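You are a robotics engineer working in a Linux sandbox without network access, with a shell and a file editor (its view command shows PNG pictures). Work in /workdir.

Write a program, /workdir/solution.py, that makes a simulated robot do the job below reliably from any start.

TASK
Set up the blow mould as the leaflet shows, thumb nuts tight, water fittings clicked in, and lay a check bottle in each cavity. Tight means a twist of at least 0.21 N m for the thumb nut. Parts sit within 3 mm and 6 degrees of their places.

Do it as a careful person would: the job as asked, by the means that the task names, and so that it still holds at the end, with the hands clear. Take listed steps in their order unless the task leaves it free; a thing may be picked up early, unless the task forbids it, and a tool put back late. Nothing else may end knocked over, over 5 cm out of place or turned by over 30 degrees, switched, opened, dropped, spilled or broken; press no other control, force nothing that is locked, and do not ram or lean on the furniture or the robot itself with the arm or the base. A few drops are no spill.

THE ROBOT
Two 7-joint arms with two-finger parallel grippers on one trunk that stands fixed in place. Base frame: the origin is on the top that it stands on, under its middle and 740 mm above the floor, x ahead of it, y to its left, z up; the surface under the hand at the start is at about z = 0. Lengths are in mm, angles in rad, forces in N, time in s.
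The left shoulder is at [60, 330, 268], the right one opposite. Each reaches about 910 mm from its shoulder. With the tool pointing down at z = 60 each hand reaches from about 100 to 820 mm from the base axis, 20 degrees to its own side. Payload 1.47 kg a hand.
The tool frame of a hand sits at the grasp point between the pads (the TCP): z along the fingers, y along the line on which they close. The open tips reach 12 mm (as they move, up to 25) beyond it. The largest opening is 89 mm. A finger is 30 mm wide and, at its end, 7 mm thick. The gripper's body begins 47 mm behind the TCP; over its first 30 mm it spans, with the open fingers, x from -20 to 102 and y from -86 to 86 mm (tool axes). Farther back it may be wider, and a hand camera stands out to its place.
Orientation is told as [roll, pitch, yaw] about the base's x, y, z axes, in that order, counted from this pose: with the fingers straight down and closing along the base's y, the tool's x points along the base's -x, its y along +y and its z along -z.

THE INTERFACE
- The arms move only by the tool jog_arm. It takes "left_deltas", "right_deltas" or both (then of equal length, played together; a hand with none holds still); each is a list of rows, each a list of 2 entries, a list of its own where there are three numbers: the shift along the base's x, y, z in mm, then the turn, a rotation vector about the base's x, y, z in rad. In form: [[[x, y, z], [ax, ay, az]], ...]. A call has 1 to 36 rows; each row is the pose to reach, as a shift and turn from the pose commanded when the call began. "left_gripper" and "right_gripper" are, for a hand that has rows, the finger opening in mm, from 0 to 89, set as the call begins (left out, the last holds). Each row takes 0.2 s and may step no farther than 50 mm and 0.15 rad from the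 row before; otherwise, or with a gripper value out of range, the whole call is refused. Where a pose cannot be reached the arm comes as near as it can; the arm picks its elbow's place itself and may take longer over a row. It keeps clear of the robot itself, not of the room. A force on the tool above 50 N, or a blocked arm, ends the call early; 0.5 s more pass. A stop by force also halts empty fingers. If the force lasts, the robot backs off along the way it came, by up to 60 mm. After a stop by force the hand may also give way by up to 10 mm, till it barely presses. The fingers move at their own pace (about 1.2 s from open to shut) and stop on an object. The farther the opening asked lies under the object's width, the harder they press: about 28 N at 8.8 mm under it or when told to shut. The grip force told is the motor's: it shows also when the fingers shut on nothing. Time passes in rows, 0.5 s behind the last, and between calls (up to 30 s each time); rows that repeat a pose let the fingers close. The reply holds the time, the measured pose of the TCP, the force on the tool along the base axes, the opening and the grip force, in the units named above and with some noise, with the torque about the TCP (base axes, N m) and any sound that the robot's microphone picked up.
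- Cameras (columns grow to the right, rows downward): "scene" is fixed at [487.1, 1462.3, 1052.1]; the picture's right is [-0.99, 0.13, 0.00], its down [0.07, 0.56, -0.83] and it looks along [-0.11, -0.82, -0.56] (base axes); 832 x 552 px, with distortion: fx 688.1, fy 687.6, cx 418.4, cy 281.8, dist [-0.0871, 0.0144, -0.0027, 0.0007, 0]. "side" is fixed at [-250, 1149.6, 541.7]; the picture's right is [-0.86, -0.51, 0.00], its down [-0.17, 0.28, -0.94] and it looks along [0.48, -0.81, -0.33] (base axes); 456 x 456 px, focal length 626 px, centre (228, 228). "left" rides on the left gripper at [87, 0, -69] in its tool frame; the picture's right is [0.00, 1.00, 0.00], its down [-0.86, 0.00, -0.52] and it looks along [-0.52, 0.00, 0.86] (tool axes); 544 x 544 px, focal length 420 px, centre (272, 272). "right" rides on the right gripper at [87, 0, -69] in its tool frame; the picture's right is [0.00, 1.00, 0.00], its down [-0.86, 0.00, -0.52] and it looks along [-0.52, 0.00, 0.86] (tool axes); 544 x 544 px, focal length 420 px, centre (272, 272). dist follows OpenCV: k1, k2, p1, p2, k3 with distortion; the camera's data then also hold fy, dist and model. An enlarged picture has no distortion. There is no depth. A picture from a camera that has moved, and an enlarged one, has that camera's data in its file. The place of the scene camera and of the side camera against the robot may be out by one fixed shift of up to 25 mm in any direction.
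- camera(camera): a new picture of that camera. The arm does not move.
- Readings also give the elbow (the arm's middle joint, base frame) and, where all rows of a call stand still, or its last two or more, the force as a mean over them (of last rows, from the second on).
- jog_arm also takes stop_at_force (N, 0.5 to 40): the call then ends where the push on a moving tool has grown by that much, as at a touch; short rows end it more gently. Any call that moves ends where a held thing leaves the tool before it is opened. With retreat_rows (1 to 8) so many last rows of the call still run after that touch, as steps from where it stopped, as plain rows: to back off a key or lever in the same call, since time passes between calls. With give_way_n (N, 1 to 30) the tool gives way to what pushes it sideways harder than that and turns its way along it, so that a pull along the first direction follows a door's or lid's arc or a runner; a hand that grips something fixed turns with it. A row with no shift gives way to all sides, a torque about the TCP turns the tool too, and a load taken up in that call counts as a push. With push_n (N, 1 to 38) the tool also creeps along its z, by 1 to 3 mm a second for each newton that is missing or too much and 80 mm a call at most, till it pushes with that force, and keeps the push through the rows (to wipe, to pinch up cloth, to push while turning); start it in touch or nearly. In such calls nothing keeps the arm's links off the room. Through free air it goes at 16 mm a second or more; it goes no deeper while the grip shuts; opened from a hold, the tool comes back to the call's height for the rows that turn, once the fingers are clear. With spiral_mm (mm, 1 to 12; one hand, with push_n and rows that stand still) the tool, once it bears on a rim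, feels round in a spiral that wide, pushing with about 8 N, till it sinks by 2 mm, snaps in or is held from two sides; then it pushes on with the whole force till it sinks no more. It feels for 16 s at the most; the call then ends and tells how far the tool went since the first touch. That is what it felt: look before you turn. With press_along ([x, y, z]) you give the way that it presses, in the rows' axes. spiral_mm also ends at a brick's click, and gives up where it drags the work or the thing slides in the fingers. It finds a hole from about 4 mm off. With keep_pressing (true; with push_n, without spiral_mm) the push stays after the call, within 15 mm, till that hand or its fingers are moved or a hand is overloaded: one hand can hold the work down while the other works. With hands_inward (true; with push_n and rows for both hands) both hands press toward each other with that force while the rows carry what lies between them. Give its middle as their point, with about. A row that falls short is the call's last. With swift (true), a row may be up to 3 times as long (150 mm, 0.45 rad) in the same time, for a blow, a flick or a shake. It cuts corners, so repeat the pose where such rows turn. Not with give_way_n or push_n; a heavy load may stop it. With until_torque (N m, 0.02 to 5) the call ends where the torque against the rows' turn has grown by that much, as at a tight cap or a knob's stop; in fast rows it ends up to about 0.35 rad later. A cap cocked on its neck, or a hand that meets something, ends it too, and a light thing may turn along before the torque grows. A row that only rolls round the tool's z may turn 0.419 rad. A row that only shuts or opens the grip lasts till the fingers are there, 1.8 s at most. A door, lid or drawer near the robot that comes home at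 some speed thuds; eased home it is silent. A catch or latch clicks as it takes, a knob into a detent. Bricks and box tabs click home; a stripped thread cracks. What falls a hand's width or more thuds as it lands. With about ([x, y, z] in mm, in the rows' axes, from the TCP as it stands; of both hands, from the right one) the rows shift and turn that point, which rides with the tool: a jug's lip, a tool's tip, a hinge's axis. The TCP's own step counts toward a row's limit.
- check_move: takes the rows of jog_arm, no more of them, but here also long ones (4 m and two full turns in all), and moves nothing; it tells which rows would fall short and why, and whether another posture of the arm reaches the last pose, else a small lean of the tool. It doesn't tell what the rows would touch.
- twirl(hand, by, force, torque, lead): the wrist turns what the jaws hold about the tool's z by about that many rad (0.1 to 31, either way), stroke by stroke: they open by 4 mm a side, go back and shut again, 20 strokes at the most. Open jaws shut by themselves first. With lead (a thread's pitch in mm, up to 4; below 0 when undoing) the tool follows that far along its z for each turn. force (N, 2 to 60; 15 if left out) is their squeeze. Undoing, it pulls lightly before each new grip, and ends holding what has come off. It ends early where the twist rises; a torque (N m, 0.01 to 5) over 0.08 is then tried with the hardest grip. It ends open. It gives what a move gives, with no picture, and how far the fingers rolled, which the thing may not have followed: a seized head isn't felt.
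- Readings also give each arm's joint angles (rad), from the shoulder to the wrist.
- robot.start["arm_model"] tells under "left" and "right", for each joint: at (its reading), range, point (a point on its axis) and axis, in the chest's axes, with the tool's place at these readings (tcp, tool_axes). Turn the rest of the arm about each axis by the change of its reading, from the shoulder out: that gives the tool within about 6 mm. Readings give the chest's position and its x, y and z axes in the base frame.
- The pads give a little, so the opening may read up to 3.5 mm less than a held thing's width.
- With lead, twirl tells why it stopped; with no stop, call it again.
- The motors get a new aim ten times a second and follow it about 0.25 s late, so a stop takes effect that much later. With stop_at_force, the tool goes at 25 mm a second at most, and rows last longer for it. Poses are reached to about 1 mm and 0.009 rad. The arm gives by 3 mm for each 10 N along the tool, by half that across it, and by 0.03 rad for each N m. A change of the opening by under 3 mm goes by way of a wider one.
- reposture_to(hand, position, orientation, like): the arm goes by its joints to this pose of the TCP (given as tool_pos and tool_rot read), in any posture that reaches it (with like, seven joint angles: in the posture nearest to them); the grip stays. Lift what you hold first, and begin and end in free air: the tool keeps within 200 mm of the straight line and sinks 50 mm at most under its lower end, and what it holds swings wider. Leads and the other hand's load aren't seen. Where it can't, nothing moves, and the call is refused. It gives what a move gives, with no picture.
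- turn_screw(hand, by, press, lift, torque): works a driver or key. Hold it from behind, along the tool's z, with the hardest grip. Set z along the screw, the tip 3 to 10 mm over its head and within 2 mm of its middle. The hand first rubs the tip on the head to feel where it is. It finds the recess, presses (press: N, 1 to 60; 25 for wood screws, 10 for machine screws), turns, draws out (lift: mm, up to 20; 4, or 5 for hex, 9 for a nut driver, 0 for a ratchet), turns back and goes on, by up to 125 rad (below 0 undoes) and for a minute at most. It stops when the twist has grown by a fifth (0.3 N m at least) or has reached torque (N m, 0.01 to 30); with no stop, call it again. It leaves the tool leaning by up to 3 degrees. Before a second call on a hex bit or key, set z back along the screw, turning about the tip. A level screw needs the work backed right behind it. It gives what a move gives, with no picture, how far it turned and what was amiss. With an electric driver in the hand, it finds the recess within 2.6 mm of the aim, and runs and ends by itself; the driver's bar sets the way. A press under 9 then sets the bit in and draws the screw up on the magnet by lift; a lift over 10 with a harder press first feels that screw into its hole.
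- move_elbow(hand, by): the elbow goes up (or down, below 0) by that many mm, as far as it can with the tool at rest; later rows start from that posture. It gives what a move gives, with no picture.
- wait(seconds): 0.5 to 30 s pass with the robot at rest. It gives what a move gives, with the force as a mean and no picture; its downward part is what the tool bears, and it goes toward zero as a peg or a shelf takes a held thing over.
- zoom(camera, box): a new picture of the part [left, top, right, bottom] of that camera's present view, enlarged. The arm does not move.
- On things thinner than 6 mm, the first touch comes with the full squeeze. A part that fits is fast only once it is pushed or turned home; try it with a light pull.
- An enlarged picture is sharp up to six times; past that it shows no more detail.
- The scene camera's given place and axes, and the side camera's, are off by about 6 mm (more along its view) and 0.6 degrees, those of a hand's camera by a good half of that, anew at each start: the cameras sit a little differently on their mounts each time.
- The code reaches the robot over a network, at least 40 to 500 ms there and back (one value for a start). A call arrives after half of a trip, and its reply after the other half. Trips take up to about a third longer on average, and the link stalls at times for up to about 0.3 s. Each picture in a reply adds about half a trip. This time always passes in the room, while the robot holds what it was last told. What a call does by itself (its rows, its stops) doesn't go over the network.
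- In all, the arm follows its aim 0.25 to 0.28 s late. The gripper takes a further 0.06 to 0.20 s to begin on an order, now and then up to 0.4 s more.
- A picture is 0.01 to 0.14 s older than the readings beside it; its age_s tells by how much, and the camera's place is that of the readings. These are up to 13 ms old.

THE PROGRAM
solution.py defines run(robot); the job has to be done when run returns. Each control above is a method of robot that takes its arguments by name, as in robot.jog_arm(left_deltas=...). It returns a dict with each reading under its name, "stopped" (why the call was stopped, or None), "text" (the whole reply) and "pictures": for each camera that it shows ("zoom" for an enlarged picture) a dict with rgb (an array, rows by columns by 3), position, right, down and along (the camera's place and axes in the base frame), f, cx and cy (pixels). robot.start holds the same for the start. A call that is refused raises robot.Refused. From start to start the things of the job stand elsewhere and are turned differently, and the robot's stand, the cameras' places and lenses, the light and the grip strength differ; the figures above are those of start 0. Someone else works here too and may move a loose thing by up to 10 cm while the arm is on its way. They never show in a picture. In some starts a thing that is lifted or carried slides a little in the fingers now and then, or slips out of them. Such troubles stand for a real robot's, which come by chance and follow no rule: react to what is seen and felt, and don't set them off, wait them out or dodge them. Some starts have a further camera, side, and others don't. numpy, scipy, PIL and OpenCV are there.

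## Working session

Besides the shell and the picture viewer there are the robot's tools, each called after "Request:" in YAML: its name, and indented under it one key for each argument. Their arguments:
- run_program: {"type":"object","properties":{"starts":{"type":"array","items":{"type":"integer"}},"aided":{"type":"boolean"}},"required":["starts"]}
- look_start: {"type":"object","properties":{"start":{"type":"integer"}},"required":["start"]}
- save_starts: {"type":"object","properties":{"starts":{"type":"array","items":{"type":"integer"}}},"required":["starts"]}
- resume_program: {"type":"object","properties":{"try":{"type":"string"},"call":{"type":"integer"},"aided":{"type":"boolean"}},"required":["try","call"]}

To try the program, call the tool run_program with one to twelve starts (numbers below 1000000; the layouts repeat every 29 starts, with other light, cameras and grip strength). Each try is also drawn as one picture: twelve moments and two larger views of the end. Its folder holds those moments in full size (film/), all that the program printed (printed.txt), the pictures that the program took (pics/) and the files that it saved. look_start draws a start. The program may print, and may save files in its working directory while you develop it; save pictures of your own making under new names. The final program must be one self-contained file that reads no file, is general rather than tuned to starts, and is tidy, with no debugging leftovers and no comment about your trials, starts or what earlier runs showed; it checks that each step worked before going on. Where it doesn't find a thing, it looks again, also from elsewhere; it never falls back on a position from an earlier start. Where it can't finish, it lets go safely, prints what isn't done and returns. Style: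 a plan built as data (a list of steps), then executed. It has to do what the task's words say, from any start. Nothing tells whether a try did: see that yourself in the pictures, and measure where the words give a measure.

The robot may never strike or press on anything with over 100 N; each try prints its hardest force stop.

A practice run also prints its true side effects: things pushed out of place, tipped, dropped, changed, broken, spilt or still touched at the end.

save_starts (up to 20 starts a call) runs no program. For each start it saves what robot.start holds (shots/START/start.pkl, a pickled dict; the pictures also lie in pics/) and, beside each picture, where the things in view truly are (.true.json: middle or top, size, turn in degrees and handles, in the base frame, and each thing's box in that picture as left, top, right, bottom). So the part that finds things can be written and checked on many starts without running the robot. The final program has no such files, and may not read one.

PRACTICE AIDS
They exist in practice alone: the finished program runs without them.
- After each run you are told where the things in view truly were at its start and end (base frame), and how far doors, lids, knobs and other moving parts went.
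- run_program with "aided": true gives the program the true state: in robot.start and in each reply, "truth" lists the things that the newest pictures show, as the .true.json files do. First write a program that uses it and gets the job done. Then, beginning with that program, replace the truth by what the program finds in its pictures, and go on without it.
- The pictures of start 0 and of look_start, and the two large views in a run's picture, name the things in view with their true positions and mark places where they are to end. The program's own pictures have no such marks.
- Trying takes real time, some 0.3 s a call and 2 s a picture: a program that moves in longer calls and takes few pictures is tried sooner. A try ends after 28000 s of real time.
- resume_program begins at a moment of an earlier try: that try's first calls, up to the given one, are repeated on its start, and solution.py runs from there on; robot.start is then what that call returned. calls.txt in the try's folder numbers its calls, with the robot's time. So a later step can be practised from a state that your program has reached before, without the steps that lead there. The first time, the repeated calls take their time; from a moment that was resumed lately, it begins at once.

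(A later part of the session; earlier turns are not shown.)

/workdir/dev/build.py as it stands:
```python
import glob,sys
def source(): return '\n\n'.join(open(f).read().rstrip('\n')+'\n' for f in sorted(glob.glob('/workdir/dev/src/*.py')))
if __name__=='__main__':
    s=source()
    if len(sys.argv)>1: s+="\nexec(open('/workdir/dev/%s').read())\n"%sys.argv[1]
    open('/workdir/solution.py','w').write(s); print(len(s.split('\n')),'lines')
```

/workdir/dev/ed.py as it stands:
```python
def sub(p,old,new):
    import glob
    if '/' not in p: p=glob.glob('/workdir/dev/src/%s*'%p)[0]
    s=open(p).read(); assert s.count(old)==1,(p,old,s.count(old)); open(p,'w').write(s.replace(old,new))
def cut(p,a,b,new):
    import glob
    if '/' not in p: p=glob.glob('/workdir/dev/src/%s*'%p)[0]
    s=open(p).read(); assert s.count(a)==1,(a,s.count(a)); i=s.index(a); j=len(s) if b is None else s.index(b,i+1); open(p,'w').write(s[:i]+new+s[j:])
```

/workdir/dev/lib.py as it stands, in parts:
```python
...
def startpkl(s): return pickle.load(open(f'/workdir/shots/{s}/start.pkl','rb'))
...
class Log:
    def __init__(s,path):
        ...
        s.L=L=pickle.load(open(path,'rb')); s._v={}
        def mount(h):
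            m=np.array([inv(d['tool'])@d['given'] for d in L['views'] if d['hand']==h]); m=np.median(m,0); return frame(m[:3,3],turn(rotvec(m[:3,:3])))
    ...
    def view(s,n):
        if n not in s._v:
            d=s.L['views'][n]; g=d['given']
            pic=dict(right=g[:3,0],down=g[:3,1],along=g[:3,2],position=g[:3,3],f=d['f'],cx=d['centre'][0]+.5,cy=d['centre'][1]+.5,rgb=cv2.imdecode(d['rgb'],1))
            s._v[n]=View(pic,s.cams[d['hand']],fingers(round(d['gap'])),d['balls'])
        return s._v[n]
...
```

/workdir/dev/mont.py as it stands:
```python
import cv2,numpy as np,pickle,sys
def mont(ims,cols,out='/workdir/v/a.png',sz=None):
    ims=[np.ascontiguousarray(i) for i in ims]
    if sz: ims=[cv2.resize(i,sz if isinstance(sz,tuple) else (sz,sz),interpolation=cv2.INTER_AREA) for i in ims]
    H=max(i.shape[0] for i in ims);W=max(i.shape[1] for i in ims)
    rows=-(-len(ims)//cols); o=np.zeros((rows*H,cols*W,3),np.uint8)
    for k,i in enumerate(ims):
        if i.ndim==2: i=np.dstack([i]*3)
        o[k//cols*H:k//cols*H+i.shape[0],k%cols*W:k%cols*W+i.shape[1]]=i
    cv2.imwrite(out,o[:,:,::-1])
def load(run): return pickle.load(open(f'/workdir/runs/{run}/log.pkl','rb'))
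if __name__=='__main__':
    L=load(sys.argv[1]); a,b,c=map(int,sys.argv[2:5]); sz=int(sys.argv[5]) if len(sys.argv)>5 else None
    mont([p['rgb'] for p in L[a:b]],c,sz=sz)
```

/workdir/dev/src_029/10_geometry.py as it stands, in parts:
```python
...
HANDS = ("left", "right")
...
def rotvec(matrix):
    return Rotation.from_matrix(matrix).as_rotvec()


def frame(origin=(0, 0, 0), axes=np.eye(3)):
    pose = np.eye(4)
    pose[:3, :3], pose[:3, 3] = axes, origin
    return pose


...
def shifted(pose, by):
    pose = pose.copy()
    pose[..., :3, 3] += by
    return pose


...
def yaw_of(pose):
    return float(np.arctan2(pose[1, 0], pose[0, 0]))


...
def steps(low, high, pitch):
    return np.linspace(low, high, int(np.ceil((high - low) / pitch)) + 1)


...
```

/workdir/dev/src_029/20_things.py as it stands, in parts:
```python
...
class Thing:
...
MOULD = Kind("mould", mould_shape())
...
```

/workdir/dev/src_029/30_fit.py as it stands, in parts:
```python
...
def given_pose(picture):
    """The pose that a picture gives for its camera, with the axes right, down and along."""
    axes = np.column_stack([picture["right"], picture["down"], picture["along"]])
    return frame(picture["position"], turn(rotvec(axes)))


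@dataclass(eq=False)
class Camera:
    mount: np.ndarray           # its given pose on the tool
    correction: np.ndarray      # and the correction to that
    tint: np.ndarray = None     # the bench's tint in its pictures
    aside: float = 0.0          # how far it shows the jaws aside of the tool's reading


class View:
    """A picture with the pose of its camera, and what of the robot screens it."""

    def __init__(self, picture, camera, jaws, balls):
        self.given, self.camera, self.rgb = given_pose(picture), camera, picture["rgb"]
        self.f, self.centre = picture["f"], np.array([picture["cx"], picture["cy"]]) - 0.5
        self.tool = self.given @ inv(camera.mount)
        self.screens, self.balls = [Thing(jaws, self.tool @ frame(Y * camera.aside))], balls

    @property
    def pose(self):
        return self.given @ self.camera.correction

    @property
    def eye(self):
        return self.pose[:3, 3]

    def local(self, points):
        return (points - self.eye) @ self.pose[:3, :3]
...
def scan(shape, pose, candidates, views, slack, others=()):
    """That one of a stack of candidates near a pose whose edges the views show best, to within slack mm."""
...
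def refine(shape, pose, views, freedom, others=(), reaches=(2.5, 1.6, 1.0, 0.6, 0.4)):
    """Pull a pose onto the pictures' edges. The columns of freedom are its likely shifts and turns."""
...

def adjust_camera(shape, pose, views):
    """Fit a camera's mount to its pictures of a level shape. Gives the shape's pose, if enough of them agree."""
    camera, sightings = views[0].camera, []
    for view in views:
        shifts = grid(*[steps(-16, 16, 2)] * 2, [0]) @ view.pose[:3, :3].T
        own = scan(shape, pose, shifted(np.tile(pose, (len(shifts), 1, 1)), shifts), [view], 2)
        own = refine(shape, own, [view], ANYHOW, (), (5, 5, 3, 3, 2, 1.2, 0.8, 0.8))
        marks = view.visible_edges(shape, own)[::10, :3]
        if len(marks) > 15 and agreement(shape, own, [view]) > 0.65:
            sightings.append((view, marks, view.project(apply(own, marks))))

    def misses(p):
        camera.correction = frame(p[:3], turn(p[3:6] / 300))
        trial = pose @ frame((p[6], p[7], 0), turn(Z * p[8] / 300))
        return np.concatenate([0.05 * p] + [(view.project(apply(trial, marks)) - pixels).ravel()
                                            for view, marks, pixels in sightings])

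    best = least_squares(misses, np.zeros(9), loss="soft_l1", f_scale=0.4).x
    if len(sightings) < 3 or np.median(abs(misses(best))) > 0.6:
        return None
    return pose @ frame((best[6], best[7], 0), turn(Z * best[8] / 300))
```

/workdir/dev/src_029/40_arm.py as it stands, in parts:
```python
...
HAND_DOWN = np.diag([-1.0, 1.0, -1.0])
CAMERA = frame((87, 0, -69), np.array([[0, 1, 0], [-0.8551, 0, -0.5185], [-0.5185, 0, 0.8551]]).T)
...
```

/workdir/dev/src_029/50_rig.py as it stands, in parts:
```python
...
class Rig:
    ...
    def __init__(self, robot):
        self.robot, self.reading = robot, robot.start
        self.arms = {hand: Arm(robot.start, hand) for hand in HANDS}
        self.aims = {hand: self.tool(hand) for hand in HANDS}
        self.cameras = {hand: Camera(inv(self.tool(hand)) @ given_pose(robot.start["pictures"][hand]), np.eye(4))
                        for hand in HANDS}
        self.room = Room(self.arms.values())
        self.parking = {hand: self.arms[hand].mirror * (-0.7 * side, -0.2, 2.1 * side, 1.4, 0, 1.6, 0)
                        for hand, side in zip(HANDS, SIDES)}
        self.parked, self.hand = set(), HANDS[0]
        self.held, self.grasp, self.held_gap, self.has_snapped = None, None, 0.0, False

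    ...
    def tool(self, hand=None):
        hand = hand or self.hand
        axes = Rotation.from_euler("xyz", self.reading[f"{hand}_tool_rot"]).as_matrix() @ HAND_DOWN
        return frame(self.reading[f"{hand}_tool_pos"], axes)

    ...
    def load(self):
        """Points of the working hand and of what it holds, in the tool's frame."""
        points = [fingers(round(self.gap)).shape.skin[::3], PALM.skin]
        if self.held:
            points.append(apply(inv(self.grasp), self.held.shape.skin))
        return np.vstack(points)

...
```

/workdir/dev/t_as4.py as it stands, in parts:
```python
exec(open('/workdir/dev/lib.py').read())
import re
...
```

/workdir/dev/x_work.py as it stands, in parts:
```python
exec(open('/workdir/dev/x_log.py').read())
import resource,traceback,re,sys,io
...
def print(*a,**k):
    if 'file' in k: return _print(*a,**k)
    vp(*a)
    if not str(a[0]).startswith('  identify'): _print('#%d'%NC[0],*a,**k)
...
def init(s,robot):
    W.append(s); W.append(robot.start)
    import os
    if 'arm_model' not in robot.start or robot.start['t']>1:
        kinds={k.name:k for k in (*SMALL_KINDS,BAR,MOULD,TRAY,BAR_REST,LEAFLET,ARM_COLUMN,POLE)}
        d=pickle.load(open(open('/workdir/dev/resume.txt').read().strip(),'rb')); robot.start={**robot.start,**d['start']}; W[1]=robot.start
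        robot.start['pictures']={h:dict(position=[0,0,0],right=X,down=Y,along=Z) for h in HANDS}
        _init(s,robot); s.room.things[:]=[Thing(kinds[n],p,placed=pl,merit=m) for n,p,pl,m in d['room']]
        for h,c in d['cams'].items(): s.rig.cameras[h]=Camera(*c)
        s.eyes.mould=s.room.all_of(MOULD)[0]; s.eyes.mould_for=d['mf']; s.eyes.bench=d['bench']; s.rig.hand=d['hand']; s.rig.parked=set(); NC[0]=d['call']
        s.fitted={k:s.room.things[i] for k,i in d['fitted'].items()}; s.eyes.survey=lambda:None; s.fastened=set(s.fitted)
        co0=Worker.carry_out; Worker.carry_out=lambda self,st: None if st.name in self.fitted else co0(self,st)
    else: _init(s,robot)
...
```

```bash
cd /workdir; grep -n "CAMERA\b" dev/src/*.py | head -20; cat > dev/x_t.py <<'E'
np.set_printoptions(precision=2,suppress=True,linewidth=200)
def run(robot):
    def T(r,h): return frame(r[h+'_tool_pos'],Rotation.from_euler("xyz", r[f"{h}_tool_rot"]).as_matrix() @ HAND_DOWN)
    for h in HANDS:
        A=[];b=[];P=[]; p0=np.array(robot.start[h+'_tool_pos'])+(0,60*(1 if h=='left' else -1),0)
        for e in [(0,0,0),(0,0,1),(0,0,2),(0.4,0,3),(0,0.4,-2),(0,-0.4,-1),(-0.5,0,-1.5),(0.5,0.3,0.5),(0,0.6,1.5),(0,-0.6,2.5),(0,0,-3)]:
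            try: robot.reposture_to(hand=h,position=p0.tolist(),orientation=list(e))
            except robot.Refused: continue
            robot.wait(seconds=1.0); t=T(robot.wait(seconds=0.5),h); g=given_pose(robot.camera(camera=h)['pictures'][h])@inv(CAMERA)
            A.append(np.hstack([np.eye(3),t[:3,:3]])); b.append(1000*rotvec(g[:3,:3]@t[:3,:3].T)); P.append((g-t)[:3,3])
        A=np.vstack(A)
        for v in (np.concatenate(b),np.concatenate(P)):
            x=np.linalg.lstsq(A,v,rcond=None)[0]; print(h,len(b),'base',x[:3],'tool',x[3:],'res',(A@x-v).std().round(2))
        t=T(robot.start,h); g=given_pose(robot.start['pictures'][h])@inv(CAMERA); print('  start',1000*rotvec(g[:3,:3]@t[:3,:3].T),(g-t)[:3,3])
        robot.reposture_to(hand=h,position=robot.start[h+'_tool_pos'],orientation=[0,0,0])
    print(' '*1200)
E
python3 dev/build.py x_t.py
```

```text
dev/src/40_arm.py:4:CAMERA = frame((87, 0, -69), np.array([[0, 1, 0], [-0.8551, 0, -0.5185], [-0.5185, 0, 0.8551]]).T)
dev/src/60_look.py:7:        camera = frame(axes=turn(Z * yaw) @ turn(Y * (0.545 - lean)) @ HAND_DOWN) @ frame(axes=CAMERA[:3, :3])
dev/src/60_look.py:8:        poses.append(shifted(camera, point - distance * camera[:3, 2]) @ inv(CAMERA))
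dev/src/60_look.py:31:        eyes = (poses @ CAMERA)[:, :3, 3]
2139 lines
```

Request:
run_program:
  starts: [13,26]
  aided: true

```text
start 13: the program ran to its end; ended at 120 s after 81 calls; force stops 0; side effects: none; picture: runs/032_start13/film.png
truly, at the start (base frame, mm): base insert middle [268.0, 398.0, 19.0], turned 108.0 degrees; base insert middle [302.0, 558.0, 19.0], turned -140.0 degrees; body insert middle [177.0, 374.0, 19.0], turned 30.0 degrees; body insert middle [211.0, 494.0, 19.0], turned 131.0 degrees; neck insert middle [462.0, 376.0, 19.0], turned -148.0 degrees; neck insert middle [438.0, 556.0, 19.0], turned 155.0 degrees; clamp bar middle [445.0, 211.0, 16.0], turned -90.0 degrees; guide pin middle [140.0, -291.0, 28.0], turned 179.0 degrees; guide bush middle [128.0, -195.0, 18.0], turned -100.0 degrees; check bottle middle [389.0, -125.0, 42.0], turned -95.0 degrees; clamp bar middle [509.0, 211.0, 16.0], turned -90.0 degrees; guide pin middle [511.0, 14.0, 28.0], turned 92.0 degrees; guide bush middle [196.0, -289.0, 10.0], turned -5.0 degrees; check bottle middle [382.0, -205.0, 42.0], turned -95.0 degrees; thumb nut middle [452.0, 52.0, 7.0], turned 165.0 degrees; blue water fitting middle [564.0, -157.0, 18.0], turned -12.0 degrees
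truly, at the end (base frame, mm): base insert middle [268.0, 398.0, 19.0], turned 108.0 degrees; base insert middle [302.0, 558.0, 19.0], turned -140.0 degrees; body insert middle [177.0, 374.0, 19.0], turned 30.0 degrees; body insert middle [211.0, 494.0, 19.0], turned 131.0 degrees; neck insert middle [462.0, 376.0, 19.0], turned -148.0 degrees; neck insert middle [438.0, 556.0, 19.0], turned 155.0 degrees; clamp bar middle [445.0, 211.0, 16.0], turned -90.0 degrees; guide pin middle [140.0, -291.0, 28.0], turned 179.0 degrees; guide bush middle [128.0, -195.0, 18.0], turned -100.0 degrees; check bottle middle [389.0, -125.0, 42.0], turned -95.0 degrees; clamp bar middle [509.0, 211.0, 16.0], turned -90.0 degrees; guide pin middle [511.0, 14.0, 28.0], turned 92.0 degrees; guide bush middle [196.0, -289.0, 10.0], turned -5.0 degrees; check bottle middle [382.0, -205.0, 42.0], turned -95.0 degrees; thumb nut middle [452.0, 52.0, 7.0], turned 165.0 degrees; blue water fitting middle [564.0, -157.0, 18.0], turned -12.0 degrees
left 11 base [-1.71 -0.49 -1.82] tool [ 0.01  1.54 -0.56] res 0.7
left 11 base [-1.13 -0.43 -0.2 ] tool [-0.23 -0.23 -0.24] res 0.12
  start [-2.1   1.3  -1.18] [-0.99 -0.75 -0.21]
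right 8 base [-1.49 -0.6  -0.21] tool [0.11 1.44 0.82] res 0.55
right 8 base [-0.46 -1.03  0.69] tool [-0.17 -0.06 -0.12] res 0.1
  start [-1.71  1.03 -1.07] [-0.27 -1.11  0.91]

start 26: the program ran to its end; ended at 125 s after 90 calls; force stops 0; side effects: none; picture: runs/032_start26/film.png
truly, at the start (base frame, mm): base insert middle [133.0, 207.0, 19.0], turned -50.0 degrees; base insert middle [359.0, 333.0, 19.0], turned 38.0 degrees; body insert middle [338.0, 185.0, 19.0], turned -27.0 degrees; body insert middle [589.0, 270.0, 19.0], turned 157.0 degrees; neck insert middle [439.0, 196.0, 19.0], turned 123.0 degrees; neck insert middle [107.0, 4.0, 19.0], turned -88.0 degrees; clamp bar middle [455.0, -4.0, 16.0], turned -90.0 degrees; guide pin middle [526.0, -144.0, 28.0], turned 77.0 degrees; guide bush middle [95.0, -131.0, 18.0], turned 110.0 degrees; check bottle middle [383.0, -321.0, 42.0], turned -90.0 degrees; clamp bar middle [519.0, -4.0, 16.0], turned -90.0 degrees; guide pin middle [344.0, -550.0, 28.0], turned -179.0 degrees; guide bush middle [123.0, -233.0, 18.0], turned 107.0 degrees; check bottle middle [383.0, -401.0, 42.0], turned -90.0 degrees; thumb nut middle [158.0, -409.0, 7.0], turned 53.0 degrees; blue water fitting middle [55.0, -419.0, 18.0], turned 163.0 degrees
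truly, at the end (base frame, mm): base insert middle [133.0, 207.0, 19.0], turned -50.0 degrees; base insert middle [359.0, 333.0, 19.0], turned 38.0 degrees; body insert middle [338.0, 185.0, 19.0], turned -27.0 degrees; body insert middle [589.0, 270.0, 19.0], turned 157.0 degrees; neck insert middle [439.0, 196.0, 19.0], turned 123.0 degrees; neck insert middle [107.0, 4.0, 19.0], turned -88.0 degrees; clamp bar middle [455.0, -4.0, 16.0], turned -90.0 degrees; guide pin middle [526.0, -144.0, 28.0], turned 77.0 degrees; guide bush middle [95.0, -131.0, 18.0], turned 110.0 degrees; check bottle middle [383.0, -321.0, 42.0], turned -90.0 degrees; clamp bar middle [519.0, -4.0, 16.0], turned -90.0 degrees; guide pin middle [344.0, -550.0, 28.0], turned -179.0 degrees; guide bush middle [123.0, -233.0, 18.0], turned 107.0 degrees; check bottle middle [383.0, -401.0, 42.0], turned -90.0 degrees; thumb nut middle [158.0, -409.0, 7.0], turned 53.0 degrees; blue water fitting middle [55.0, -419.0, 18.0], turned 163.0 degrees
left 11 base [-0.15  1.22  2.35] tool [0.05 1.47 0.21] res 0.54
left 11 base [-1.13 -0.28 -0.24] tool [-0.2   0.11 -0.26] res 0.16
  start [0.08 2.78 2.06] [-0.79 -0.02 -0.24]
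right 11 base [-0.18  1.22  1.94] tool [0.13 1.56 0.1 ] res 0.47
right 11 base [-0.51 -0.95  0.46] tool [-0.2   0.18 -0.2 ] res 0.12
  start [-0.17  2.78  1.79] [-0.09 -0.76  0.66]
```

```bash
cd /workdir; grep -n "aside\|\.mount" dev/src/*.py dev/*.py | grep -v "^dev/t_as" | cut -c1-200; sed -n 1,60p dev/src/40_arm.py
```

```text
dev/src/30_fit.py:27:    aside: float = 0.0          # how far it shows the jaws aside of the tool's reading
dev/src/30_fit.py:36:        self.tool = self.given @ inv(camera.mount)
dev/src/30_fit.py:37:        self.screens, self.balls = [Thing(jaws, self.tool @ frame(Y * camera.aside))], balls
dev/src/30_fit.py:203:def jaws_aside(view):
dev/src/30_fit.py:204:    """How far a picture shows the jaws to stand aside of the tool's reading."""
dev/src/50_rig.py:162:        slide = (inv(thing.pose @ grip) @ self.tool())[:3, 3] * (1, 0, 1) - Y * self.cameras[self.hand].aside
dev/src/50_rig.py:171:            p = apply(inv(self.tool() @ camera.mount @ camera.correction), point)
dev/src/60_look.py:81:                    self.rig.cameras[hand].aside = np.median([jaws_aside(view) for view in views + wide])
dev/src/70_grasp.py:4:OFFSETS = (0, 5, -5, 9, -9, 12, -12)                # how far the pads stand aside
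dev/src/80_work.py:133:        thing.pose, tool = place, place @ grip.pose @ frame(-Y * rig.cameras[rig.hand].aside)
dev/src/80_work.py:231:        aside, over_stud = 3 * self.eyes.mould.pose[:3, 0] * np.sign(step.place[0, 3]), STUD_TOP - MOULD_TOP + 2
dev/src/80_work.py:232:        self.insert(step, place, [Z * (step.entry + 5) + aside, Z * over_stud + aside, Z * over_stud], depth=1)
dev/t_g2.py:8:        v=g.view(n); p0=shifted(p0,-v.tool[:3,1]*v.camera.aside*(int(run[:3])<=28)); th=Thing(ALLK[name],p0); R=g.room(room); R.things.append(th); d=g.L['views'][n]
dev/t_grasp.py:7:        v=g.view(n); p0=shifted(p0,-v.tool[:3,1]*v.camera.aside*(int(run[:3])<=28)); th=Thing(ALLK[name],p0); R=g.room(room); R.things.append(th); d=g.L['views'][n]
dev/x_log.py:16:    LOG['room']=[(x.kind.name,x.pose) for x in rig.room.things]; LOG['cameras']={h:(c.mount,c.correction,c.tint,c.aside) for h,c in rig.cameras.items()}; LOG['start']={k:rig.robot.star
dev/x_work.py:70:def snap(w): pickle.dump(dict(room=[(x.kind.name,x.pose,x.placed,x.merit) for x in w.room.things],cams={h:(c.mount,c.correction,c.tint,c.aside) for h,c in w.rig.cameras.items()},mf=w.
# ---------------------------------------------------------------- the arms' build

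HAND_DOWN = np.diag([-1.0, 1.0, -1.0])
CAMERA = frame((87, 0, -69), np.array([[0, 1, 0], [-0.8551, 0, -0.5185], [-0.5185, 0, 0.8551]]).T)
FOCAL, PIXELS = 420.0, 544
PAD_HALF_WIDTH, PAD_LENGTH, WIDEST = 15.5, 38.0, 89.0
SWIVELS = np.array([0, 0.5, -0.5, 1.0, -1.0, 1.5, -1.5])

# The links of the right arm with all joints at zero: joint, radius, and a path from the base's axis.
LINKS = ((1, 50, [(0, 0, 268), (0, 95, 268), (0, 85, 330), (0, 0, 430)]),
         (2, 47, [(0, 0, 460), (52, 0, 561)]),
         (3, 45, [(52, -75, 561), (-25, 0, 680)]),
         (4, 45, [(-25, 0, 720), (-25, -45, 830), (-25, -55, 903), (-25, 25, 903)]),
         (5, 40, [(-25, 0, 903), (-101, 0, 895), (-101, 0, 985)]))


def tip(gap):
    """How far the finger tips reach beyond the TCP."""
    return np.sqrt(55 ** 2 - (gap / 2 - 9) ** 2) - 30


@functools.cache
def fingers(gap):
    y, z = gap / 2, tip(gap)
    return Kind("fingers", Shape([box for s in SIDES for box in (
        Box((-PAD_HALF_WIDTH, PAD_HALF_WIDTH), (s * y, s * (y + 7)), (z - 40, z)),
        Box((-8, 8), (s * y, s * (y + 12.5)), (z - 40, z - 8)),
        Box((-13, 13), (s * (y + 1), s * (y + 17)), (z - 54, z - 38)),
        Box((-13, 13), (s * (y + 17), s * (y + 30)), (z - 75, z - 48)),
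        Box((-13, 13), (s * (y + 30), s * max(y + 43, 52)), (z - 85, z - 58)))], pitch=3.0))


PALM = Shape([Box((-20, 32), (-52, 52), (-100, -46)), Box((-35, 38), (-52, 52), (-155, -100)),
              Box((76, 112), (-13, 13), (-98, -65)), Box((38, 90), (-10, 10), (-128, -92)),
              Box((-56, -32), (-15, 15), (-118, -82))], pitch=8.0)
PALM_BALLS = np.array([(5, -25, -75, 31), (5, 25, -75, 31), (0, -20, -125, 39), (0, 20, -125, 39),
                       (94, 0, -82, 23), (60, 0, -108, 15), (-42, 0, -100, 20), (0, 0, -15, 22)], float)
COLUMNS = np.array([(60.0, 330.0, 0.0), (60.0, -330.0, 0.0)])
COLUMN_BALLS = np.array([(16, 0, 64, 60), (10, 0, 119, 53), (3, 0, 148, 62), (6, 0, 193, 55), (0, 0, 245, 56)])


def column_clearance(tools, gap):
    """How much nearer the robot would let a hand come to an arm's column, for a stack of poses."""
    y, z = gap / 2, tip(gap)
    half = np.array([(0, y - 2, z - 17, 31), (0, y + 32, z - 74, 21), (0, 58, -45, 19), (6, 20, -68, 45),
                     (-21, 0, -107, 45), (107, 12, -82, 12), (-54, 15, -83, 12), (0, 0, -200, 40)])
    hand = np.vstack([half, half * (1, -1, 1, 1)])
    apart = apply(tools, hand[:, :3])[:, :, None, None] - (COLUMNS[:, None] + COLUMN_BALLS[:, :3])
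    return (norm(apart, axis=-1) - hand[:, 3, None, None] - COLUMN_BALLS[:, 3]).min((1, 2, 3))


def off_columns(tools, reach):
    """A level direction away from the arms' columns that fades out at reach mm from them."""
    away = (tools[..., None, :3, 3] - COLUMNS) * (1, 1, 0)
    return (unit(away) * np.clip((reach - norm(away, axis=-1, keepdims=True)) / 80, 0, 1)).sum(-2)


def joint_line(a, b, pitch):
    """Evenly spaced postures from one to another, no more than pitch apart."""
    return np.linspace(a, b, 2 + int(abs(np.subtract(a, b) / pitch).max()))
```

```bash
cd /workdir; sed -n 60,140p dev/src/40_arm.py; sed -n 1,100p dev/src/10_geometry.py
```

```text
    return np.linspace(a, b, 2 + int(abs(np.subtract(a, b) / pitch).max()))


class Arm:
    """Kinematics for stacks of joint angles."""

    def __init__(self, start, hand):
        model = start["arm_model"][hand]
        chest = np.array(start["chest position"])
        self.limits, self.points, self.axes = np.array(model["range"]), model["point"] + chest, unit(model["axis"])
        self.tool = frame(model["tcp"] + chest, turn(rotvec(np.transpose(model["tool_axes"]))))
        links, self.tool = self.links(-np.array(model["at"]))
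        self.points, self.axes = self.joints(links)
        self.base = self.points[0] * (1, 1, 0)
        self.mirror = np.where(np.arange(7) % 2, 1, np.sign(self.axes[0, 2]))
        balls = [(joint, radius, a + t * (np.subtract(b, a))) for joint, radius, path in LINKS
                 for a, b in zip(path, path[1:]) for t in steps(0, 1, 45 / norm(np.subtract(b, a)))]
        self.ball_joints = np.array([b[0] for b in balls] + [6] * len(PALM_BALLS))
        self.ball_radii = np.array([b[1] for b in balls] + list(PALM_BALLS[:, 3]))
        self.ball_points = np.vstack([self.base + np.array([b[2] for b in balls]) * (1, self.mirror[0], 1),
                                      apply(self.tool, PALM_BALLS[:, :3])])
        apart = self.ball_joints - self.ball_joints[:, None]
        self.ball_pairs = np.nonzero((apart >= 3) | ((apart == 2) & (self.ball_joints[:, None] == 4)))

    def links(self, q):
        """How each link is moved from where it is with all joints at zero, and the tool's pose."""
        moves = np.zeros((*q.shape, 4, 4))
        spins = turn((q[..., None] * self.axes).reshape(-1, 3)).reshape(*q.shape, 3, 3)
        moves[..., :3, :3], moves[..., 3, 3] = spins, 1
        moves[..., :3, 3] = self.points - (spins @ self.points[..., None])[..., 0]
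        for i in range(1, 7):
            moves[..., i, :, :] = moves[..., i - 1, :, :] @ moves[..., i, :, :]
        return moves, moves[..., 6, :, :] @ self.tool

    def joints(self, links):
        spins = links[..., :3, :3]
        return (spins @ self.points[..., None])[..., 0] + links[..., :3, 3], (spins @ self.axes[..., None])[..., 0]

    def pose(self, q):
        return self.links(q)[1]

    def balls(self, q):
        """The centres of the balls that stand for the arm and the hand."""
        links = self.links(q)[0][..., self.ball_joints, :, :]
        return (links[..., :3, :3] @ self.ball_points[..., None])[..., 0] + links[..., :3, 3]

    def own_clearance(self, balls):
        a, b = self.ball_pairs
        return (norm(balls[..., a, :] - balls[..., b, :], axis=-1) - self.ball_radii[a] - self.ball_radii[b]).min(-1)

    def solve(self, poses, q):
        """Joint angles for the poses, found from q with its third angle kept, and which of them are usable."""
        q, free = q.copy(), [0, 1, 3, 4, 5, 6]
        active = np.arange(len(q))
        for _ in range(30):
            links, tools = self.links(q[active])
            miss = np.hstack([(poses[active, :3, 3] - tools[:, :3, 3]) / 300,
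                              rotvec(poses[active, :3, :3] @ tools[:, :3, :3].transpose(0, 2, 1))])
            points, axes = self.joints(links)
            rows = np.concatenate([np.cross(axes, tools[:, None, :3, 3] - points) / 300, axes], -1)[:, free]
            step = np.linalg.solve(rows @ rows.transpose(0, 2, 1) + 1e-3 * np.eye(6), rows @ miss[..., None])[..., 0]
            q[active[:, None], free] += step / np.maximum(1, abs(step).max(1, keepdims=True) / 0.5)
            active = active[norm(miss, axis=1) > 2e-3]
            if not len(active):
                break
        q[:, [0, 4, 6]] = (q[:, [0, 4, 6]] + np.pi) % (2 * np.pi) - np.pi
        usable = ((q > self.limits[:, 0] + 0.06) & (q < self.limits[:, 1] - 0.06)).all(1) & (q[:, 3] > 0.6)
        usable[active] = False
        return q, usable

    def seeds(self, poses, swivel):
        """Joint angles from which to solve: elbow up, the arm turned toward the wrist."""
        wrist = poses[:, :3, 3] - 247 * poses[:, :3, 2] - self.base
        azimuth = np.arctan2(wrist[:, 1], wrist[:, 0])
        q = np.tile([0, -0.1, swivel, 1.9, 0, 1.3, 0], (len(poses), 1))
        q[:, 0] = azimuth - swivel
        left = rotvec(self.pose(q * self.mirror)[:, :3, :3].transpose(0, 2, 1) @ poses[:, :3, :3])
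        q[:, 6] = left[:, 2]
        return q * self.mirror
"""Set up the blow mould as its leaflet shows. Lengths in mm, angles in rad, forces in N.

The hand cameras are calibrated on the mould. Every thing is then found by fitting the edges of
its model to pictures, and the same models keep the hands clear of the room. PLAN, at the end,
lists the steps.
"""
import contextlib
import functools
import itertools
import warnings
from collections import namedtuple
from dataclasses import dataclass

import cv2
import numpy as np
from numpy.lib.stride_tricks import sliding_window_view
from numpy.linalg import inv, norm
from scipy.optimize import least_squares
from scipy.spatial.transform import Rotation

X, Y, Z = np.eye(3)
HANDS = ("left", "right")
warnings.filterwarnings("ignore", "Gimbal lock")    # a level hand has many sets of angles, and any will do


class Trouble(Exception):
    """Something did not go as it should."""


# ---------------------------------------------------------------- poses

def turn(rotvec):
    return Rotation.from_rotvec(rotvec).as_matrix()


def rotvec(matrix):
    return Rotation.from_matrix(matrix).as_rotvec()


def frame(origin=(0, 0, 0), axes=np.eye(3)):
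    pose = np.eye(4)
    pose[:3, :3], pose[:3, 3] = axes, origin
    return pose


def apply(pose, points):
    """Points moved by a pose, or by each of a stack of poses."""
    moved = np.asarray(points, float) @ np.swapaxes(pose[..., :3, :3], -1, -2)
    return moved + (pose[:3, 3] if pose.ndim == 2 else pose[..., None, :3, 3])


def shifted(pose, by):
    pose = pose.copy()
    pose[..., :3, 3] += by
    return pose


def turned(pose, by, about):
    spin = turn(by)
    return frame(about + spin @ (pose[:3, 3] - about), spin @ pose[:3, :3])


def between(a, b, share=0.5):
    spin = rotvec(b[:3, :3] @ a[:3, :3].T)
    return shifted(turned(a, share * spin, a[:3, 3]), share * (b - a)[:3, 3])


def unit(v):
    v = np.asarray(v, float)
    return v / np.maximum(norm(v, axis=-1, keepdims=True), 1e-9)


def angle(a, b):
    return float(np.arccos(np.clip(unit(a) @ unit(b), -1, 1)))


def swing(a, b):
    """The shortest rotation vector that takes direction a to direction b."""
    axis = np.cross(a, b)
    if norm(axis) < 1e-9:
        axis = np.cross(a, X if abs(a[0]) < 0.9 else Y)
    return unit(axis) * angle(a, b)


def yaw_of(pose):
    return float(np.arctan2(pose[1, 0], pose[0, 0]))


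def grid(xs, ys, zs):
    return np.stack(np.meshgrid(xs, ys, zs, indexing="ij"), -1).reshape(-1, 3).astype(float)


def steps(low, high, pitch):
    return np.linspace(low, high, int(np.ceil((high - low) / pitch)) + 1)


def sphere(count):
    """Evenly spread directions."""
    k = np.arange(count)
    z, t = 1 - (2 * k + 1) / count, k * np.pi * (3 - np.sqrt(5))
```

```bash
cd /workdir; cat > /tmp/e1.py <<'E'
exec(open('/workdir/dev/ed.py').read())
sub('40',"CAMERA = frame((87, 0, -69), np.array([[0, 1, 0], [-0.8551, 0, -0.5185], [-0.5185, 0, 0.8551]]).T)",
 "CAMERA = frame((86.7, 0, -69.3), np.array([[0, 1, 0], [-0.8559, 0, -0.5172], [-0.5172, 0, 0.8559]]).T)")
cut('30',"@dataclass(eq=False)\nclass Camera:","    @property\n    def pose(self):",'''class Camera:
    """A hand's camera."""

    def __init__(self, picture, tool):
        given, read = given_pose(picture), tool @ CAMERA
        self.shift, self.spin = (read - given)[:3, 3], read[:3, :3] @ given[:3, :3].T
        self.correction = np.eye(4)     # how it really sits on its mount
        self.tint = None                # the bench's tint in its pictures

    def read_pose(self, picture):
        """A picture's pose, without the fixed offset that it has against the readings of the tool."""
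        given = given_pose(picture)
        return frame(given[:3, 3] + self.shift, self.spin @ given[:3, :3])


class View:
    """A picture with the pose of its camera, and what of the robot screens it."""

    def __init__(self, picture, camera, jaws, balls):
        self.given, self.camera, self.rgb = camera.read_pose(picture), camera, picture["rgb"]
        self.f, self.centre = picture["f"], np.array([picture["cx"], picture["cy"]]) - 0.5
        self.tool = self.given @ inv(CAMERA)
        self.screens, self.balls = [Thing(jaws, self.tool)], balls

''')
cut('30',"def jaws_aside(view):","def adjust_camera","")
sub('50',"""        self.cameras = {hand: Camera(inv(self.tool(hand)) @ given_pose(robot.start["pictures"][hand]), np.eye(4))
                        for hand in HANDS}
""","""        self.cameras = {hand: Camera(robot.start["pictures"][hand], self.tool(hand)) for hand in HANDS}
""")
sub('50'," * (1, 0, 1) - Y * self.cameras[self.hand].aside"," * (1, 0, 1)")
sub('50',"self.tool() @ camera.mount @ camera.correction","self.tool() @ CAMERA @ camera.correction")
sub('60',"                    self.rig.cameras[hand].aside = np.median([jaws_aside(view) for view in views + wide])\n","")
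sub('80',"place @ grip.pose @ frame(-Y * rig.cameras[rig.hand].aside)","place @ grip.pose")
sub('/workdir/dev/x_log.py',"{h:(c.mount,c.correction,c.tint,c.aside) for h,c in rig.cameras.items()}","{h:vars(c) for h,c in rig.cameras.items()}")
sub('/workdir/dev/x_work.py',"cams={h:(c.mount,c.correction,c.tint,c.aside) for h,c in w.rig.cameras.items()}","cams={h:vars(c) for h,c in w.rig.cameras.items()}")
sub('/workdir/dev/x_work.py',"s.rig.cameras[h]=Camera(*c)","vars(s.rig.cameras[h]).update(c)")
cut('/workdir/dev/lib.py',"        def mount(h):","        s.arms=",'''        def cam(h,c):
            k=object.__new__(Camera); k.shift,k.spin=np.zeros(3),np.eye(3)
            if isinstance(c,dict): k.correction,k.tint=c['correction'],c['tint']
            else: k.correction,k.tint=c[1],c[2]
            return k
        s.cams={h:cam(h,c) for h,c in L['cameras'].items()}
''')
E
python3 /tmp/e1.py; cat > dev/t_as5.py <<'E'
exec(open('/workdir/dev/lib.py').read())
import json
def jaws_aside(view):
    jaws, closing = view.screens.pop(), view.tool[:3, 1]
    near = np.array([shifted(view.tool, closing * y) for y in steps(-3, 3, 0.25)])
    sideways = np.outer([*closing, 0, 0, 0], np.eye(6)[0])
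    pose = refine(jaws.shape, scan(jaws.shape, view.tool, near, [view], 0.5), [view], sideways, (), (1.0, 0.6))
    view.screens.append(jaws)
    return (pose - view.tool)[:3, 3] @ closing
for s in (0,7,9,11,12,13,25,26):
    g=Log('029_start%d/'%s if 0 else '/workdir/runs/029_start%d/log.pkl'%s); st=startpkl(s); V=g.L['views']
    d=pickle.load(open(sorted(glob.glob('/workdir/runs/029_start%d/snap*.pkl'%s))[0],'rb'))
    for h in HANDS:
        T=frame(st[h+'_tool_pos'],Rotation.from_euler("xyz", st[f"{h}_tool_rot"]).as_matrix() @ HAND_DOWN)
        c=Camera(st['pictures'][h],T); c.tint=g.cams[h].tint; old=g.cams[h].correction; g.cams[h]=c
        ns=[n for n in range(16) if V[n]['hand']==h and (V[n]['f']<430 or 1)]
        ns=[n for n in range(18) if V[n]['hand']==h]
        first=min(x['views'][0] for x in g.L['ident']); ns=[n for n in range(first) if V[n]['hand']==h]
        vs=[g.view(n) for n in ns]; p=adjust_camera(MOULD.shape,d['mf'][h],vs)
        print(s,h[0],len(ns),'old',d['mf'][h][:2,3],'new',p[:2,3],'yaw %.1f'%(1000*yaw_of(p)),'corr',c.correction[:3,3],'was',old[:3,3],'aside %.2f'%np.median([jaws_aside(v) for v in vs]))
E
python3 dev/t_as5.py
```

```text
0 l 7 old [304.89  50.84] new [304.83  50.09] yaw -0.7 corr [-0.13 -2.5   6.7 ] was [-0.82 -2.46  6.94] aside -0.26
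0 r 6 old [304.44  49.95] new [305.3   49.91] yaw -0.9 corr [ 0.56  1.76 -1.11] was [ 0.35  1.12 -0.6 ] aside -0.11
7 l 7 old [ 306.16 -150.95] new [ 304.75 -149.92] yaw 0.7 corr [-4.32  0.6  -4.25] was [-4.55  1.15 -4.59] aside 0.61
7 r 6 old [ 306.22 -149.97] new [ 305.   -150.11] yaw -0.7 corr [ 0.51  2.77 -4.83] was [ 0.81  2.26 -4.32] aside -0.22
9 l 7 old [303.63 -49.29] new [304.96 -49.93] yaw -0.2 corr [ 2.65 -1.   -7.75] was [ 2.96 -0.74 -8.06] aside -0.35
9 r 6 old [303.53 -50.25] new [304.91 -50.22] yaw -0.6 corr [-1.12  3.05 -3.6 ] was [-0.97  2.2  -3.01] aside 0.80
11 l 7 old [ 305.49 -149.29] new [ 304.66 -150.05] yaw -0.2 corr [1.13 2.13 2.72] was [1.13 2.27 2.46] aside 0.79
11 r 6 old [ 304.69 -148.9 ] new [ 305.11 -150.01] yaw 1.6 corr [-0.41 -1.57 -0.45] was [-0.24 -2.32  0.07] aside -0.04
12 l 7 old [ 303.99 -150.35] new [ 305.34 -150.05] yaw 0.1 corr [1.55 1.93 2.85] was [1.39 1.71 2.66] aside 0.38
12 r 6 old [ 303.97 -151.06] new [ 305.29 -149.78] yaw 1.4 corr [0.2  0.39 1.96] was [-0.04 -0.23  2.38] aside 0.13
13 l 8 old [304.   149.13] new [304.96 150.29] yaw 0.1 corr [ 0.69 -1.43 -5.33] was [ 0.18 -1.16 -5.9 ] aside 0.44
13 r 5 old [304.64 148.45] new [305.   149.83] yaw -1.5 corr [-1.29  1.64  2.45] was [-1.36  0.76  3.06] aside 0.01
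25 l 7 old [304.13 -49.65] new [305.27 -49.95] yaw -0.5 corr [2.94 1.6  2.74] was [1.96 1.78 2.46] aside 0.32
25 r 6 old [303.85 -51.1 ] new [305.02 -49.99] yaw -0.2 corr [ 2.19 -1.09 -0.75] was [ 2.   -2.11  0.19] aside 0.22
26 l 7 old [303.81 -50.47] new [305.03 -50.45] yaw 0.6 corr [1.64 1.55 3.43] was [1.08 1.85 3.14] aside 0.55
26 r 6 old [304.27 -50.98] new [304.82 -49.91] yaw -0.8 corr [-2.94 -0.03  3.03] was [-3.38 -0.95  3.64] aside -0.22
```

```bash
cd /workdir; sed -n 205,275p runs/029_start0/verbose.txt | cut -c1-230; echo; sed -n 93,112p runs/029_start26/verbose.txt | cut -c1-230
```

```text
   #232 jog_a l [ -0.3   0.2 -59. ] 12 {'stop_at_force': 4.0} -> [121.8  66.5  58.8] F [-0.1  0.4  0. ] gap 69.6 
   #233 jog_a l [ -0.   0. -16.] 7 {'stop_at_force': 4.0} -> [122.3  66.3  42.7] F [ 0.1 -0.2 -0.4] gap 70.0 
   #234 jog_a l [0. 0. 0.] 1 {'left_gripper': 0.0} -> [122.2  66.5  42.5] F [ 0.5 -0.4  0.1] gap 0.0 left_mean force: [0.18, -0.11, 0.08]
   #235 jog_a l [0. 0. 0.] 1 {'left_gripper': 69.9} -> [122.3  66.5  42.4] F [ 0.5  0.7 -0.9] gap 69.5 left_mean force: [0.14, -0.09, -0.07]
body insert on the blue side: the body insert was not gripped squarely.
   #236 jog_a l [ 0.  -0.  51.3] 11 {'stop_at_force': 15} -> [121.9  66.3  94.7] F [ 0.9 -0.1 -0.5] gap 69.5 
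   #237 repos l    -> [198.5  87.2 224.3] F [ 0.9  0.6 -1.3] gap 69.5 
   #238 jog_a l [0. 0. 0.] 1 {'left_gripper': 89.0} -> [198.4  87.1 224. ] F [ 0.2 -1.1  0. ] gap 88.2 left_mean force: [0.33, 0.24, -0.01]
   #240 repos l    -> [142.1 -10.2 223.9] F [ 0.3 -0.1 -0.1] gap 88.2 
  identify#18 ['body'] [122.  66.  19.] -> None 3.4s
   #242 repos l    -> [106.5  70.8 347.6] F [ 0.1  0.3 -0.6] gap 88.2 
   #243 repos l    -> [106.5  70.9 238.2] F [-0.8 -0.1  0.2] gap 88.2 
  identify#19 ['body'] [122.  66.  19.] -> None 4.9s
   #245 repos l    -> [238.4  -3.6 346.6] F [ 0.3 -0.2 -0.4] gap 88.2 
   #247 repos l    -> [238.4 135.4 345.5] F [-0.4  0.1  0.4] gap 88.2 
   #249 repos l    -> [100.1 124.6 304. ] F [-0.2 -0.1 -0.5] gap 88.2 
   #250 repos l    -> [ 10.3 155.5 244.8] F [ 0.1 -0.3  0.5] gap 88.2 
   #251 repos l    -> [-15.5 157.2 220.1] F [0.4 0.4 0. ] gap 88.2 
   #253 repos l    -> [ 44.7 157.4 280.2] F [ 0.1  0.1 -1.2] gap 88.2 
   #254 repos l    -> [227.4  80.8 330.1] F [-0.2 -1.4 -0.1] gap 88.2 
   #255 repos l    -> [116.9  80.4 220.2] F [-1.8  0.3  0.2] gap 88.2 
  identify#20 ['body'] [ 61. 136.  15.] -> body insert [ 63.6 135.7  19. ] tilt 0 merit 0.90 0.5s
 move body insert [126. 201.  19.] right c3.1(1.0 1.1 0.7) tilt 15->15 open 6 tip [ 2.  0. 23.] end [300. 118.  25.] 2s
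   #257 repos l    -> [448.  336.  314.5] F [-0.5 -0.6 -0.8] gap 88.2 
   #258 repos l    -> [116.2 830.7 410.1] F [-0.1  0.8  0.4] gap 88.2 
   #259 repos r    -> [ 590.9 -298.8  381.4] F [ 0.4  0.6 -0.2] gap 88.8 
   REFUSED reposture_to right from [ 0.99  0.13 -1.    1.56  0.1   1.37  0.42] [ 590.9 -298.8  381.4] to [1.35 0.46 0.   1.73 0.23 1.12 0.81] [135.65 204.71 119.3 ] gap 88.8 held None it found no way there; nothing moved
body insert on the blue side: reposture_to was refused: it found no way there; nothing moved.
   #260 repos r    -> [203.8 221.2 223.2] F [-0.5  0.2  0.6] gap 88.8 
   #262 repos r    -> [146.7 124.  224.1] F [ 0.4 -0.4  0.4] gap 88.8 
  identify#21 ['body'] [126. 201.  19.] -> body insert [126.1 199.7  19. ] tilt 0 merit 0.84 1.0s
 move body insert [126. 200.  19.] right c3.4(1.1 2.1 0.2) tilt 0->0 open 6 tip [-5.  0. 21.] end [300. 118.  25.] 3s
   REFUSED reposture_to right from [ 1.4  -0.02 -0.02  2.08  0.    1.08  2.69] [146.7 124.  224.1] to [ 1.44  0.35  0.    1.92 -0.    0.87 -2.12] [132.46 202.54 117.63] gap 88.8 held None it found no way there; nothing moved
body insert on the blue side: reposture_to was refused: it found no way there; nothing moved.
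   #264 repos r    -> [146.9 124.  224.1] F [-0.2  0.  -0.3] gap 88.8 
   #266 repos r    -> [202.8 220.6 223.8] F [-0.5  0.6  1. ] gap 88.8 
  identify#22 ['body'] [126. 200.  19.] -> body insert [126.  199.8  19. ] tilt 0 merit 0.84 0.4s
 move body insert [126. 200.  19.] right c4.9(1.0 3.4 0.6) tilt 15->15 open 6 tip [ 2.  0. 23.] end [300. 118.  25.] 6s
   REFUSED reposture_to right from [ 1.25  0.34  0.08  1.62 -0.03  1.19  1.07] [202.8 220.6 223.8] to [1.35 0.46 0.   1.73 0.23 1.12 0.82] [135.18 203.82 119.3 ] gap 88.8 held None it found no way there; nothing moved
body insert on the blue side: reposture_to was refused: it found no way there; nothing moved.
   #268 repos r    -> [202.5 220.4 223.6] F [-0.6  0.4  1.1] gap 88.8 
   #270 repos r    -> [146.2 123.9 223.4] F [-0.6  0.3  0.5] gap 88.8 
  identify#23 ['body'] [126. 200.  19.] -> body insert [126.  199.7  19. ] tilt 0 merit 0.86 0.4s
 move body insert [126. 200.  19.] right c5.4(1.0 3.8 0.7) tilt 15->15 open 6 tip [ 2.  0. 23.] end [300. 118.  25.] 6s
   #272 repos r    -> [147.8 182.6 144.2] F [ 0.  -0.2  0.6] gap 88.8 
   REFUSED reposture_to right from [ 1.29  0.37  0.03  1.79  0.22  1.15 -2.34] [147.8 182.6 144.2] to [ 1.35  0.46  0.    1.73  0.23  1.12 -2.33] [135.14 203.78 119.3 ] gap 88.8 held None it found no way there; nothing moved
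body insert on the blue side: reposture_to was refused: it found no way there; nothing moved.
   #273 repos r    -> [160.5 161.2 169.2] F [1.1 0.3 0.2] gap 88.8 
   #274 repos r    -> [ 69.9 144.  223.6] F [-0.2  0.2  0.8] gap 88.8 
   #276 repos r    -> [118.3 106.  433.1] F [ 0.5 -0.8 -0.5] gap 88.8 
   #277 repos r    -> [202.4 220.4 223.1] F [ 0.2  0.2 -0.6] gap 88.8 
  identify#24 ['body'] [126. 200.  19.] -> body insert [126.  200.1  19. ] tilt 0 merit 0.84 0.4s
 move body insert [126. 200.  19.] right c6.2(1.3 3.7 1.1) tilt 30->30 open 9 tip [-3.  0. 26.] end [300. 118.  25.] 14s
   #279 repos r    -> [251.  183.8 282.5] F [ 1.1 -0.6  0.3] gap 88.8 
   #280 repos r    -> [135.2 204.7 120.1] F [-0.8  0.8 -0.2] gap 88.8 
   #281 jog_a r [0. 0. 0.] 1 {'right_gripper': 64.9} -> [135.3 204.7 120.1] F [0.1 0.4 0.7] gap 64.9 right_mean force: [0.12, -0.17, -0.09]
  sight v85 body insert shift [ 0.19 -0.19  0.  ] turn 0.002 merit 0.85
   #284 jog_a r [ -1.6  -0.8 -59. ] 12 {'stop_at_force': 4.0} -> [134.2 203.1  60.9] F [0.3 0.4 0.7] gap 64.9 
   #285 jog_a r [-0.2  0.2  0.1] 1  -> [134.2 203.3  61. ] F [-0.1 -0.1  0.4] gap 64.9 
   #286 jog_a r [ -0.5  -0.2 -16. ] 7 {'stop_at_force': 4.0} -> [132.9 203.3  44.9] F [ 0.4 -0.4 -0.2] gap 64.9 
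   #287 jog_a r [0. 0. 0.] 1 {'right_gripper': 0.0} -> [133.  203.3  45.3] F [0.1 0.7 0.2] gap 55.9 right_mean force: [-0.03, -0.04, 0.32]
   #288 jog_a r [ 2.2  1.  75.1] 16 {'stop_at_force': 15} -> [136.1 204.8 120.1] F [-0.1  0.1 -1.6] gap 55.9 
   #289 repos r    -> [402.5 118.6 229.3] F [-0.3 -0.7 -2.5] gap 55.9 
   #290 repos r    -> [291.9 117.9 119.8] F [ 0.3  0.2 -2.2] gap 55.9 
  grasp v86 body insert slide [-0.29  0.15 -0.28] turn [  0. -14.   0.] agree 0.79 true slide [0.62 0.41 0.07] tilt 0
  mould v87 vs own [-0.34  0.35  0.  ] vs mean [-0.57 -0.1   0.  ] yaw -0.5 agree 0.75
   #293 jog_a r [-0.3 -0.1 -9.3] 3 {'stop_at_force': 4.0} -> [291.8 118.5 110.9] F [-0.5 -0.4 -0.7] gap 55.9 
   #294 jog_a r [  0.    0.  -41.8] 28 {'stop_at_force': 4.0} -> [292.3 118.4  69.6] F [-0.3 -0.8  2.2] gap 55.9 
   #295 jog_a r [0. 0. 0.] 1 {'right_gripper': 65.9} -> [292.3 118.4  68.6] F [ 0.4 -0.2  0. ] gap 65.6 right_mean force: [0.03, -0.36, 0.26]
   #296 jog_a r [ 0.   0.  31.1] 7 {'stop_at_force': 15} -> [292.3 118.5 100.5] F [-0.1  0.5  0.4] gap 65.6 
   #298 repos r    -> [282.3  49.5 166. ] F [-0.1 -0.1 -0.3] gap 65.6 

   #123 repos r    -> [ 597.2 -126.7  219.7] F [ 0.  -0.4 -0.1] gap 89.0 
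  identify#17 ['pin'] [ 521. -147.   15.] -> guide pin [ 525.2 -145.6   27.6] tilt 0 merit 0.81 0.3s
== STEP base insert on the blue side call 124 real 262
 move base insert [132. 205.  19.] right c3.0(1.5 1.4 0.1) tilt 0->0 open 6 tip [-4.  0. 21.] end [255.  17.  25.] 3s
   REFUSED reposture_to right from [ 0.35  0.36  0.01  1.6  -0.01  1.19  0.11] [ 597.2 -126.7  219.7] to [1.45 0.34 0.   1.94 0.   0.87 0.75] [124.81 199.75 117.63] gap 89.0 held None it found no way there; nothing moved
base insert on the blue side: reposture_to was refused: it found no way there; nothing moved.
   #125 repos r    -> [207.5 226.1 223.4] F [ 0.1 -0.4 -0.3] gap 89.0 
   #127 repos r    -> [151.2 128.5 223.3] F [-0.2  0.4 -0.3] gap 89.0 
  identify#18 ['base'] [132. 205.  19.] -> base insert [131.5 205.1  19. ] tilt 0 merit 0.78 0.5s
 move base insert [132. 205.  19.] right c3.6(1.0 1.7 0.8) tilt 15->15 open 9 tip [ 9.  0. 24.] end [255.  17.  25.] 3s
   #129 repos r    -> [143.9 183.5 144.6] F [ 0.4 -0.5 -0.7] gap 89.0 
   #130 repos r    -> [131.1 204.9 120. ] F [ 0.2  0.7 -0.4] gap 89.0 
   #131 jog_a r [0. 0. 0.] 1 {'right_gripper': 64.9} -> [131.2 204.8 120. ] F [ 0.  -0.7 -0.6] gap 64.8 right_mean force: [0.14, 0.02, -0.09]
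  sight v50 base insert shift [0.58 0.2  0.  ] turn 0.003 merit 0.85
   #134 jog_a r [  2.1   3.  -59. ] 12 {'stop_at_force': 4.0} -> [134.  207.1  60. ] F [ 1.   0.  -1.2] gap 64.8 
   #135 jog_a r [-0.3  0.5  0.3] 1  -> [133.8 208.2  60.7] F [1.  0.1 0. ] gap 64.8 
   #136 jog_a r [  0.6   0.5 -16. ] 7 {'stop_at_force': 4.0} -> [134.8 208.7  45.1] F [ 0.2  0.2 -0.5] gap 64.8 
   #137 jog_a r [0. 0. 0.] 1 {'right_gripper': 0.0} -> [134.8 208.6  45.3] F [0.1 0.3 0.2] gap 56.0 right_mean force: [-0.1, -0.19, 0.33]
   #138 jog_a r [-3.1 -2.6 75.1] 16 {'stop_at_force': 15} -> [129.9 205.7 119.1] F [-0.5  0.  -4.5] gap 56.0 
   #139 repos r    -> [258.2  16.4 119.6] F [-1.  -0.7 -4.3] gap 56.0 
```

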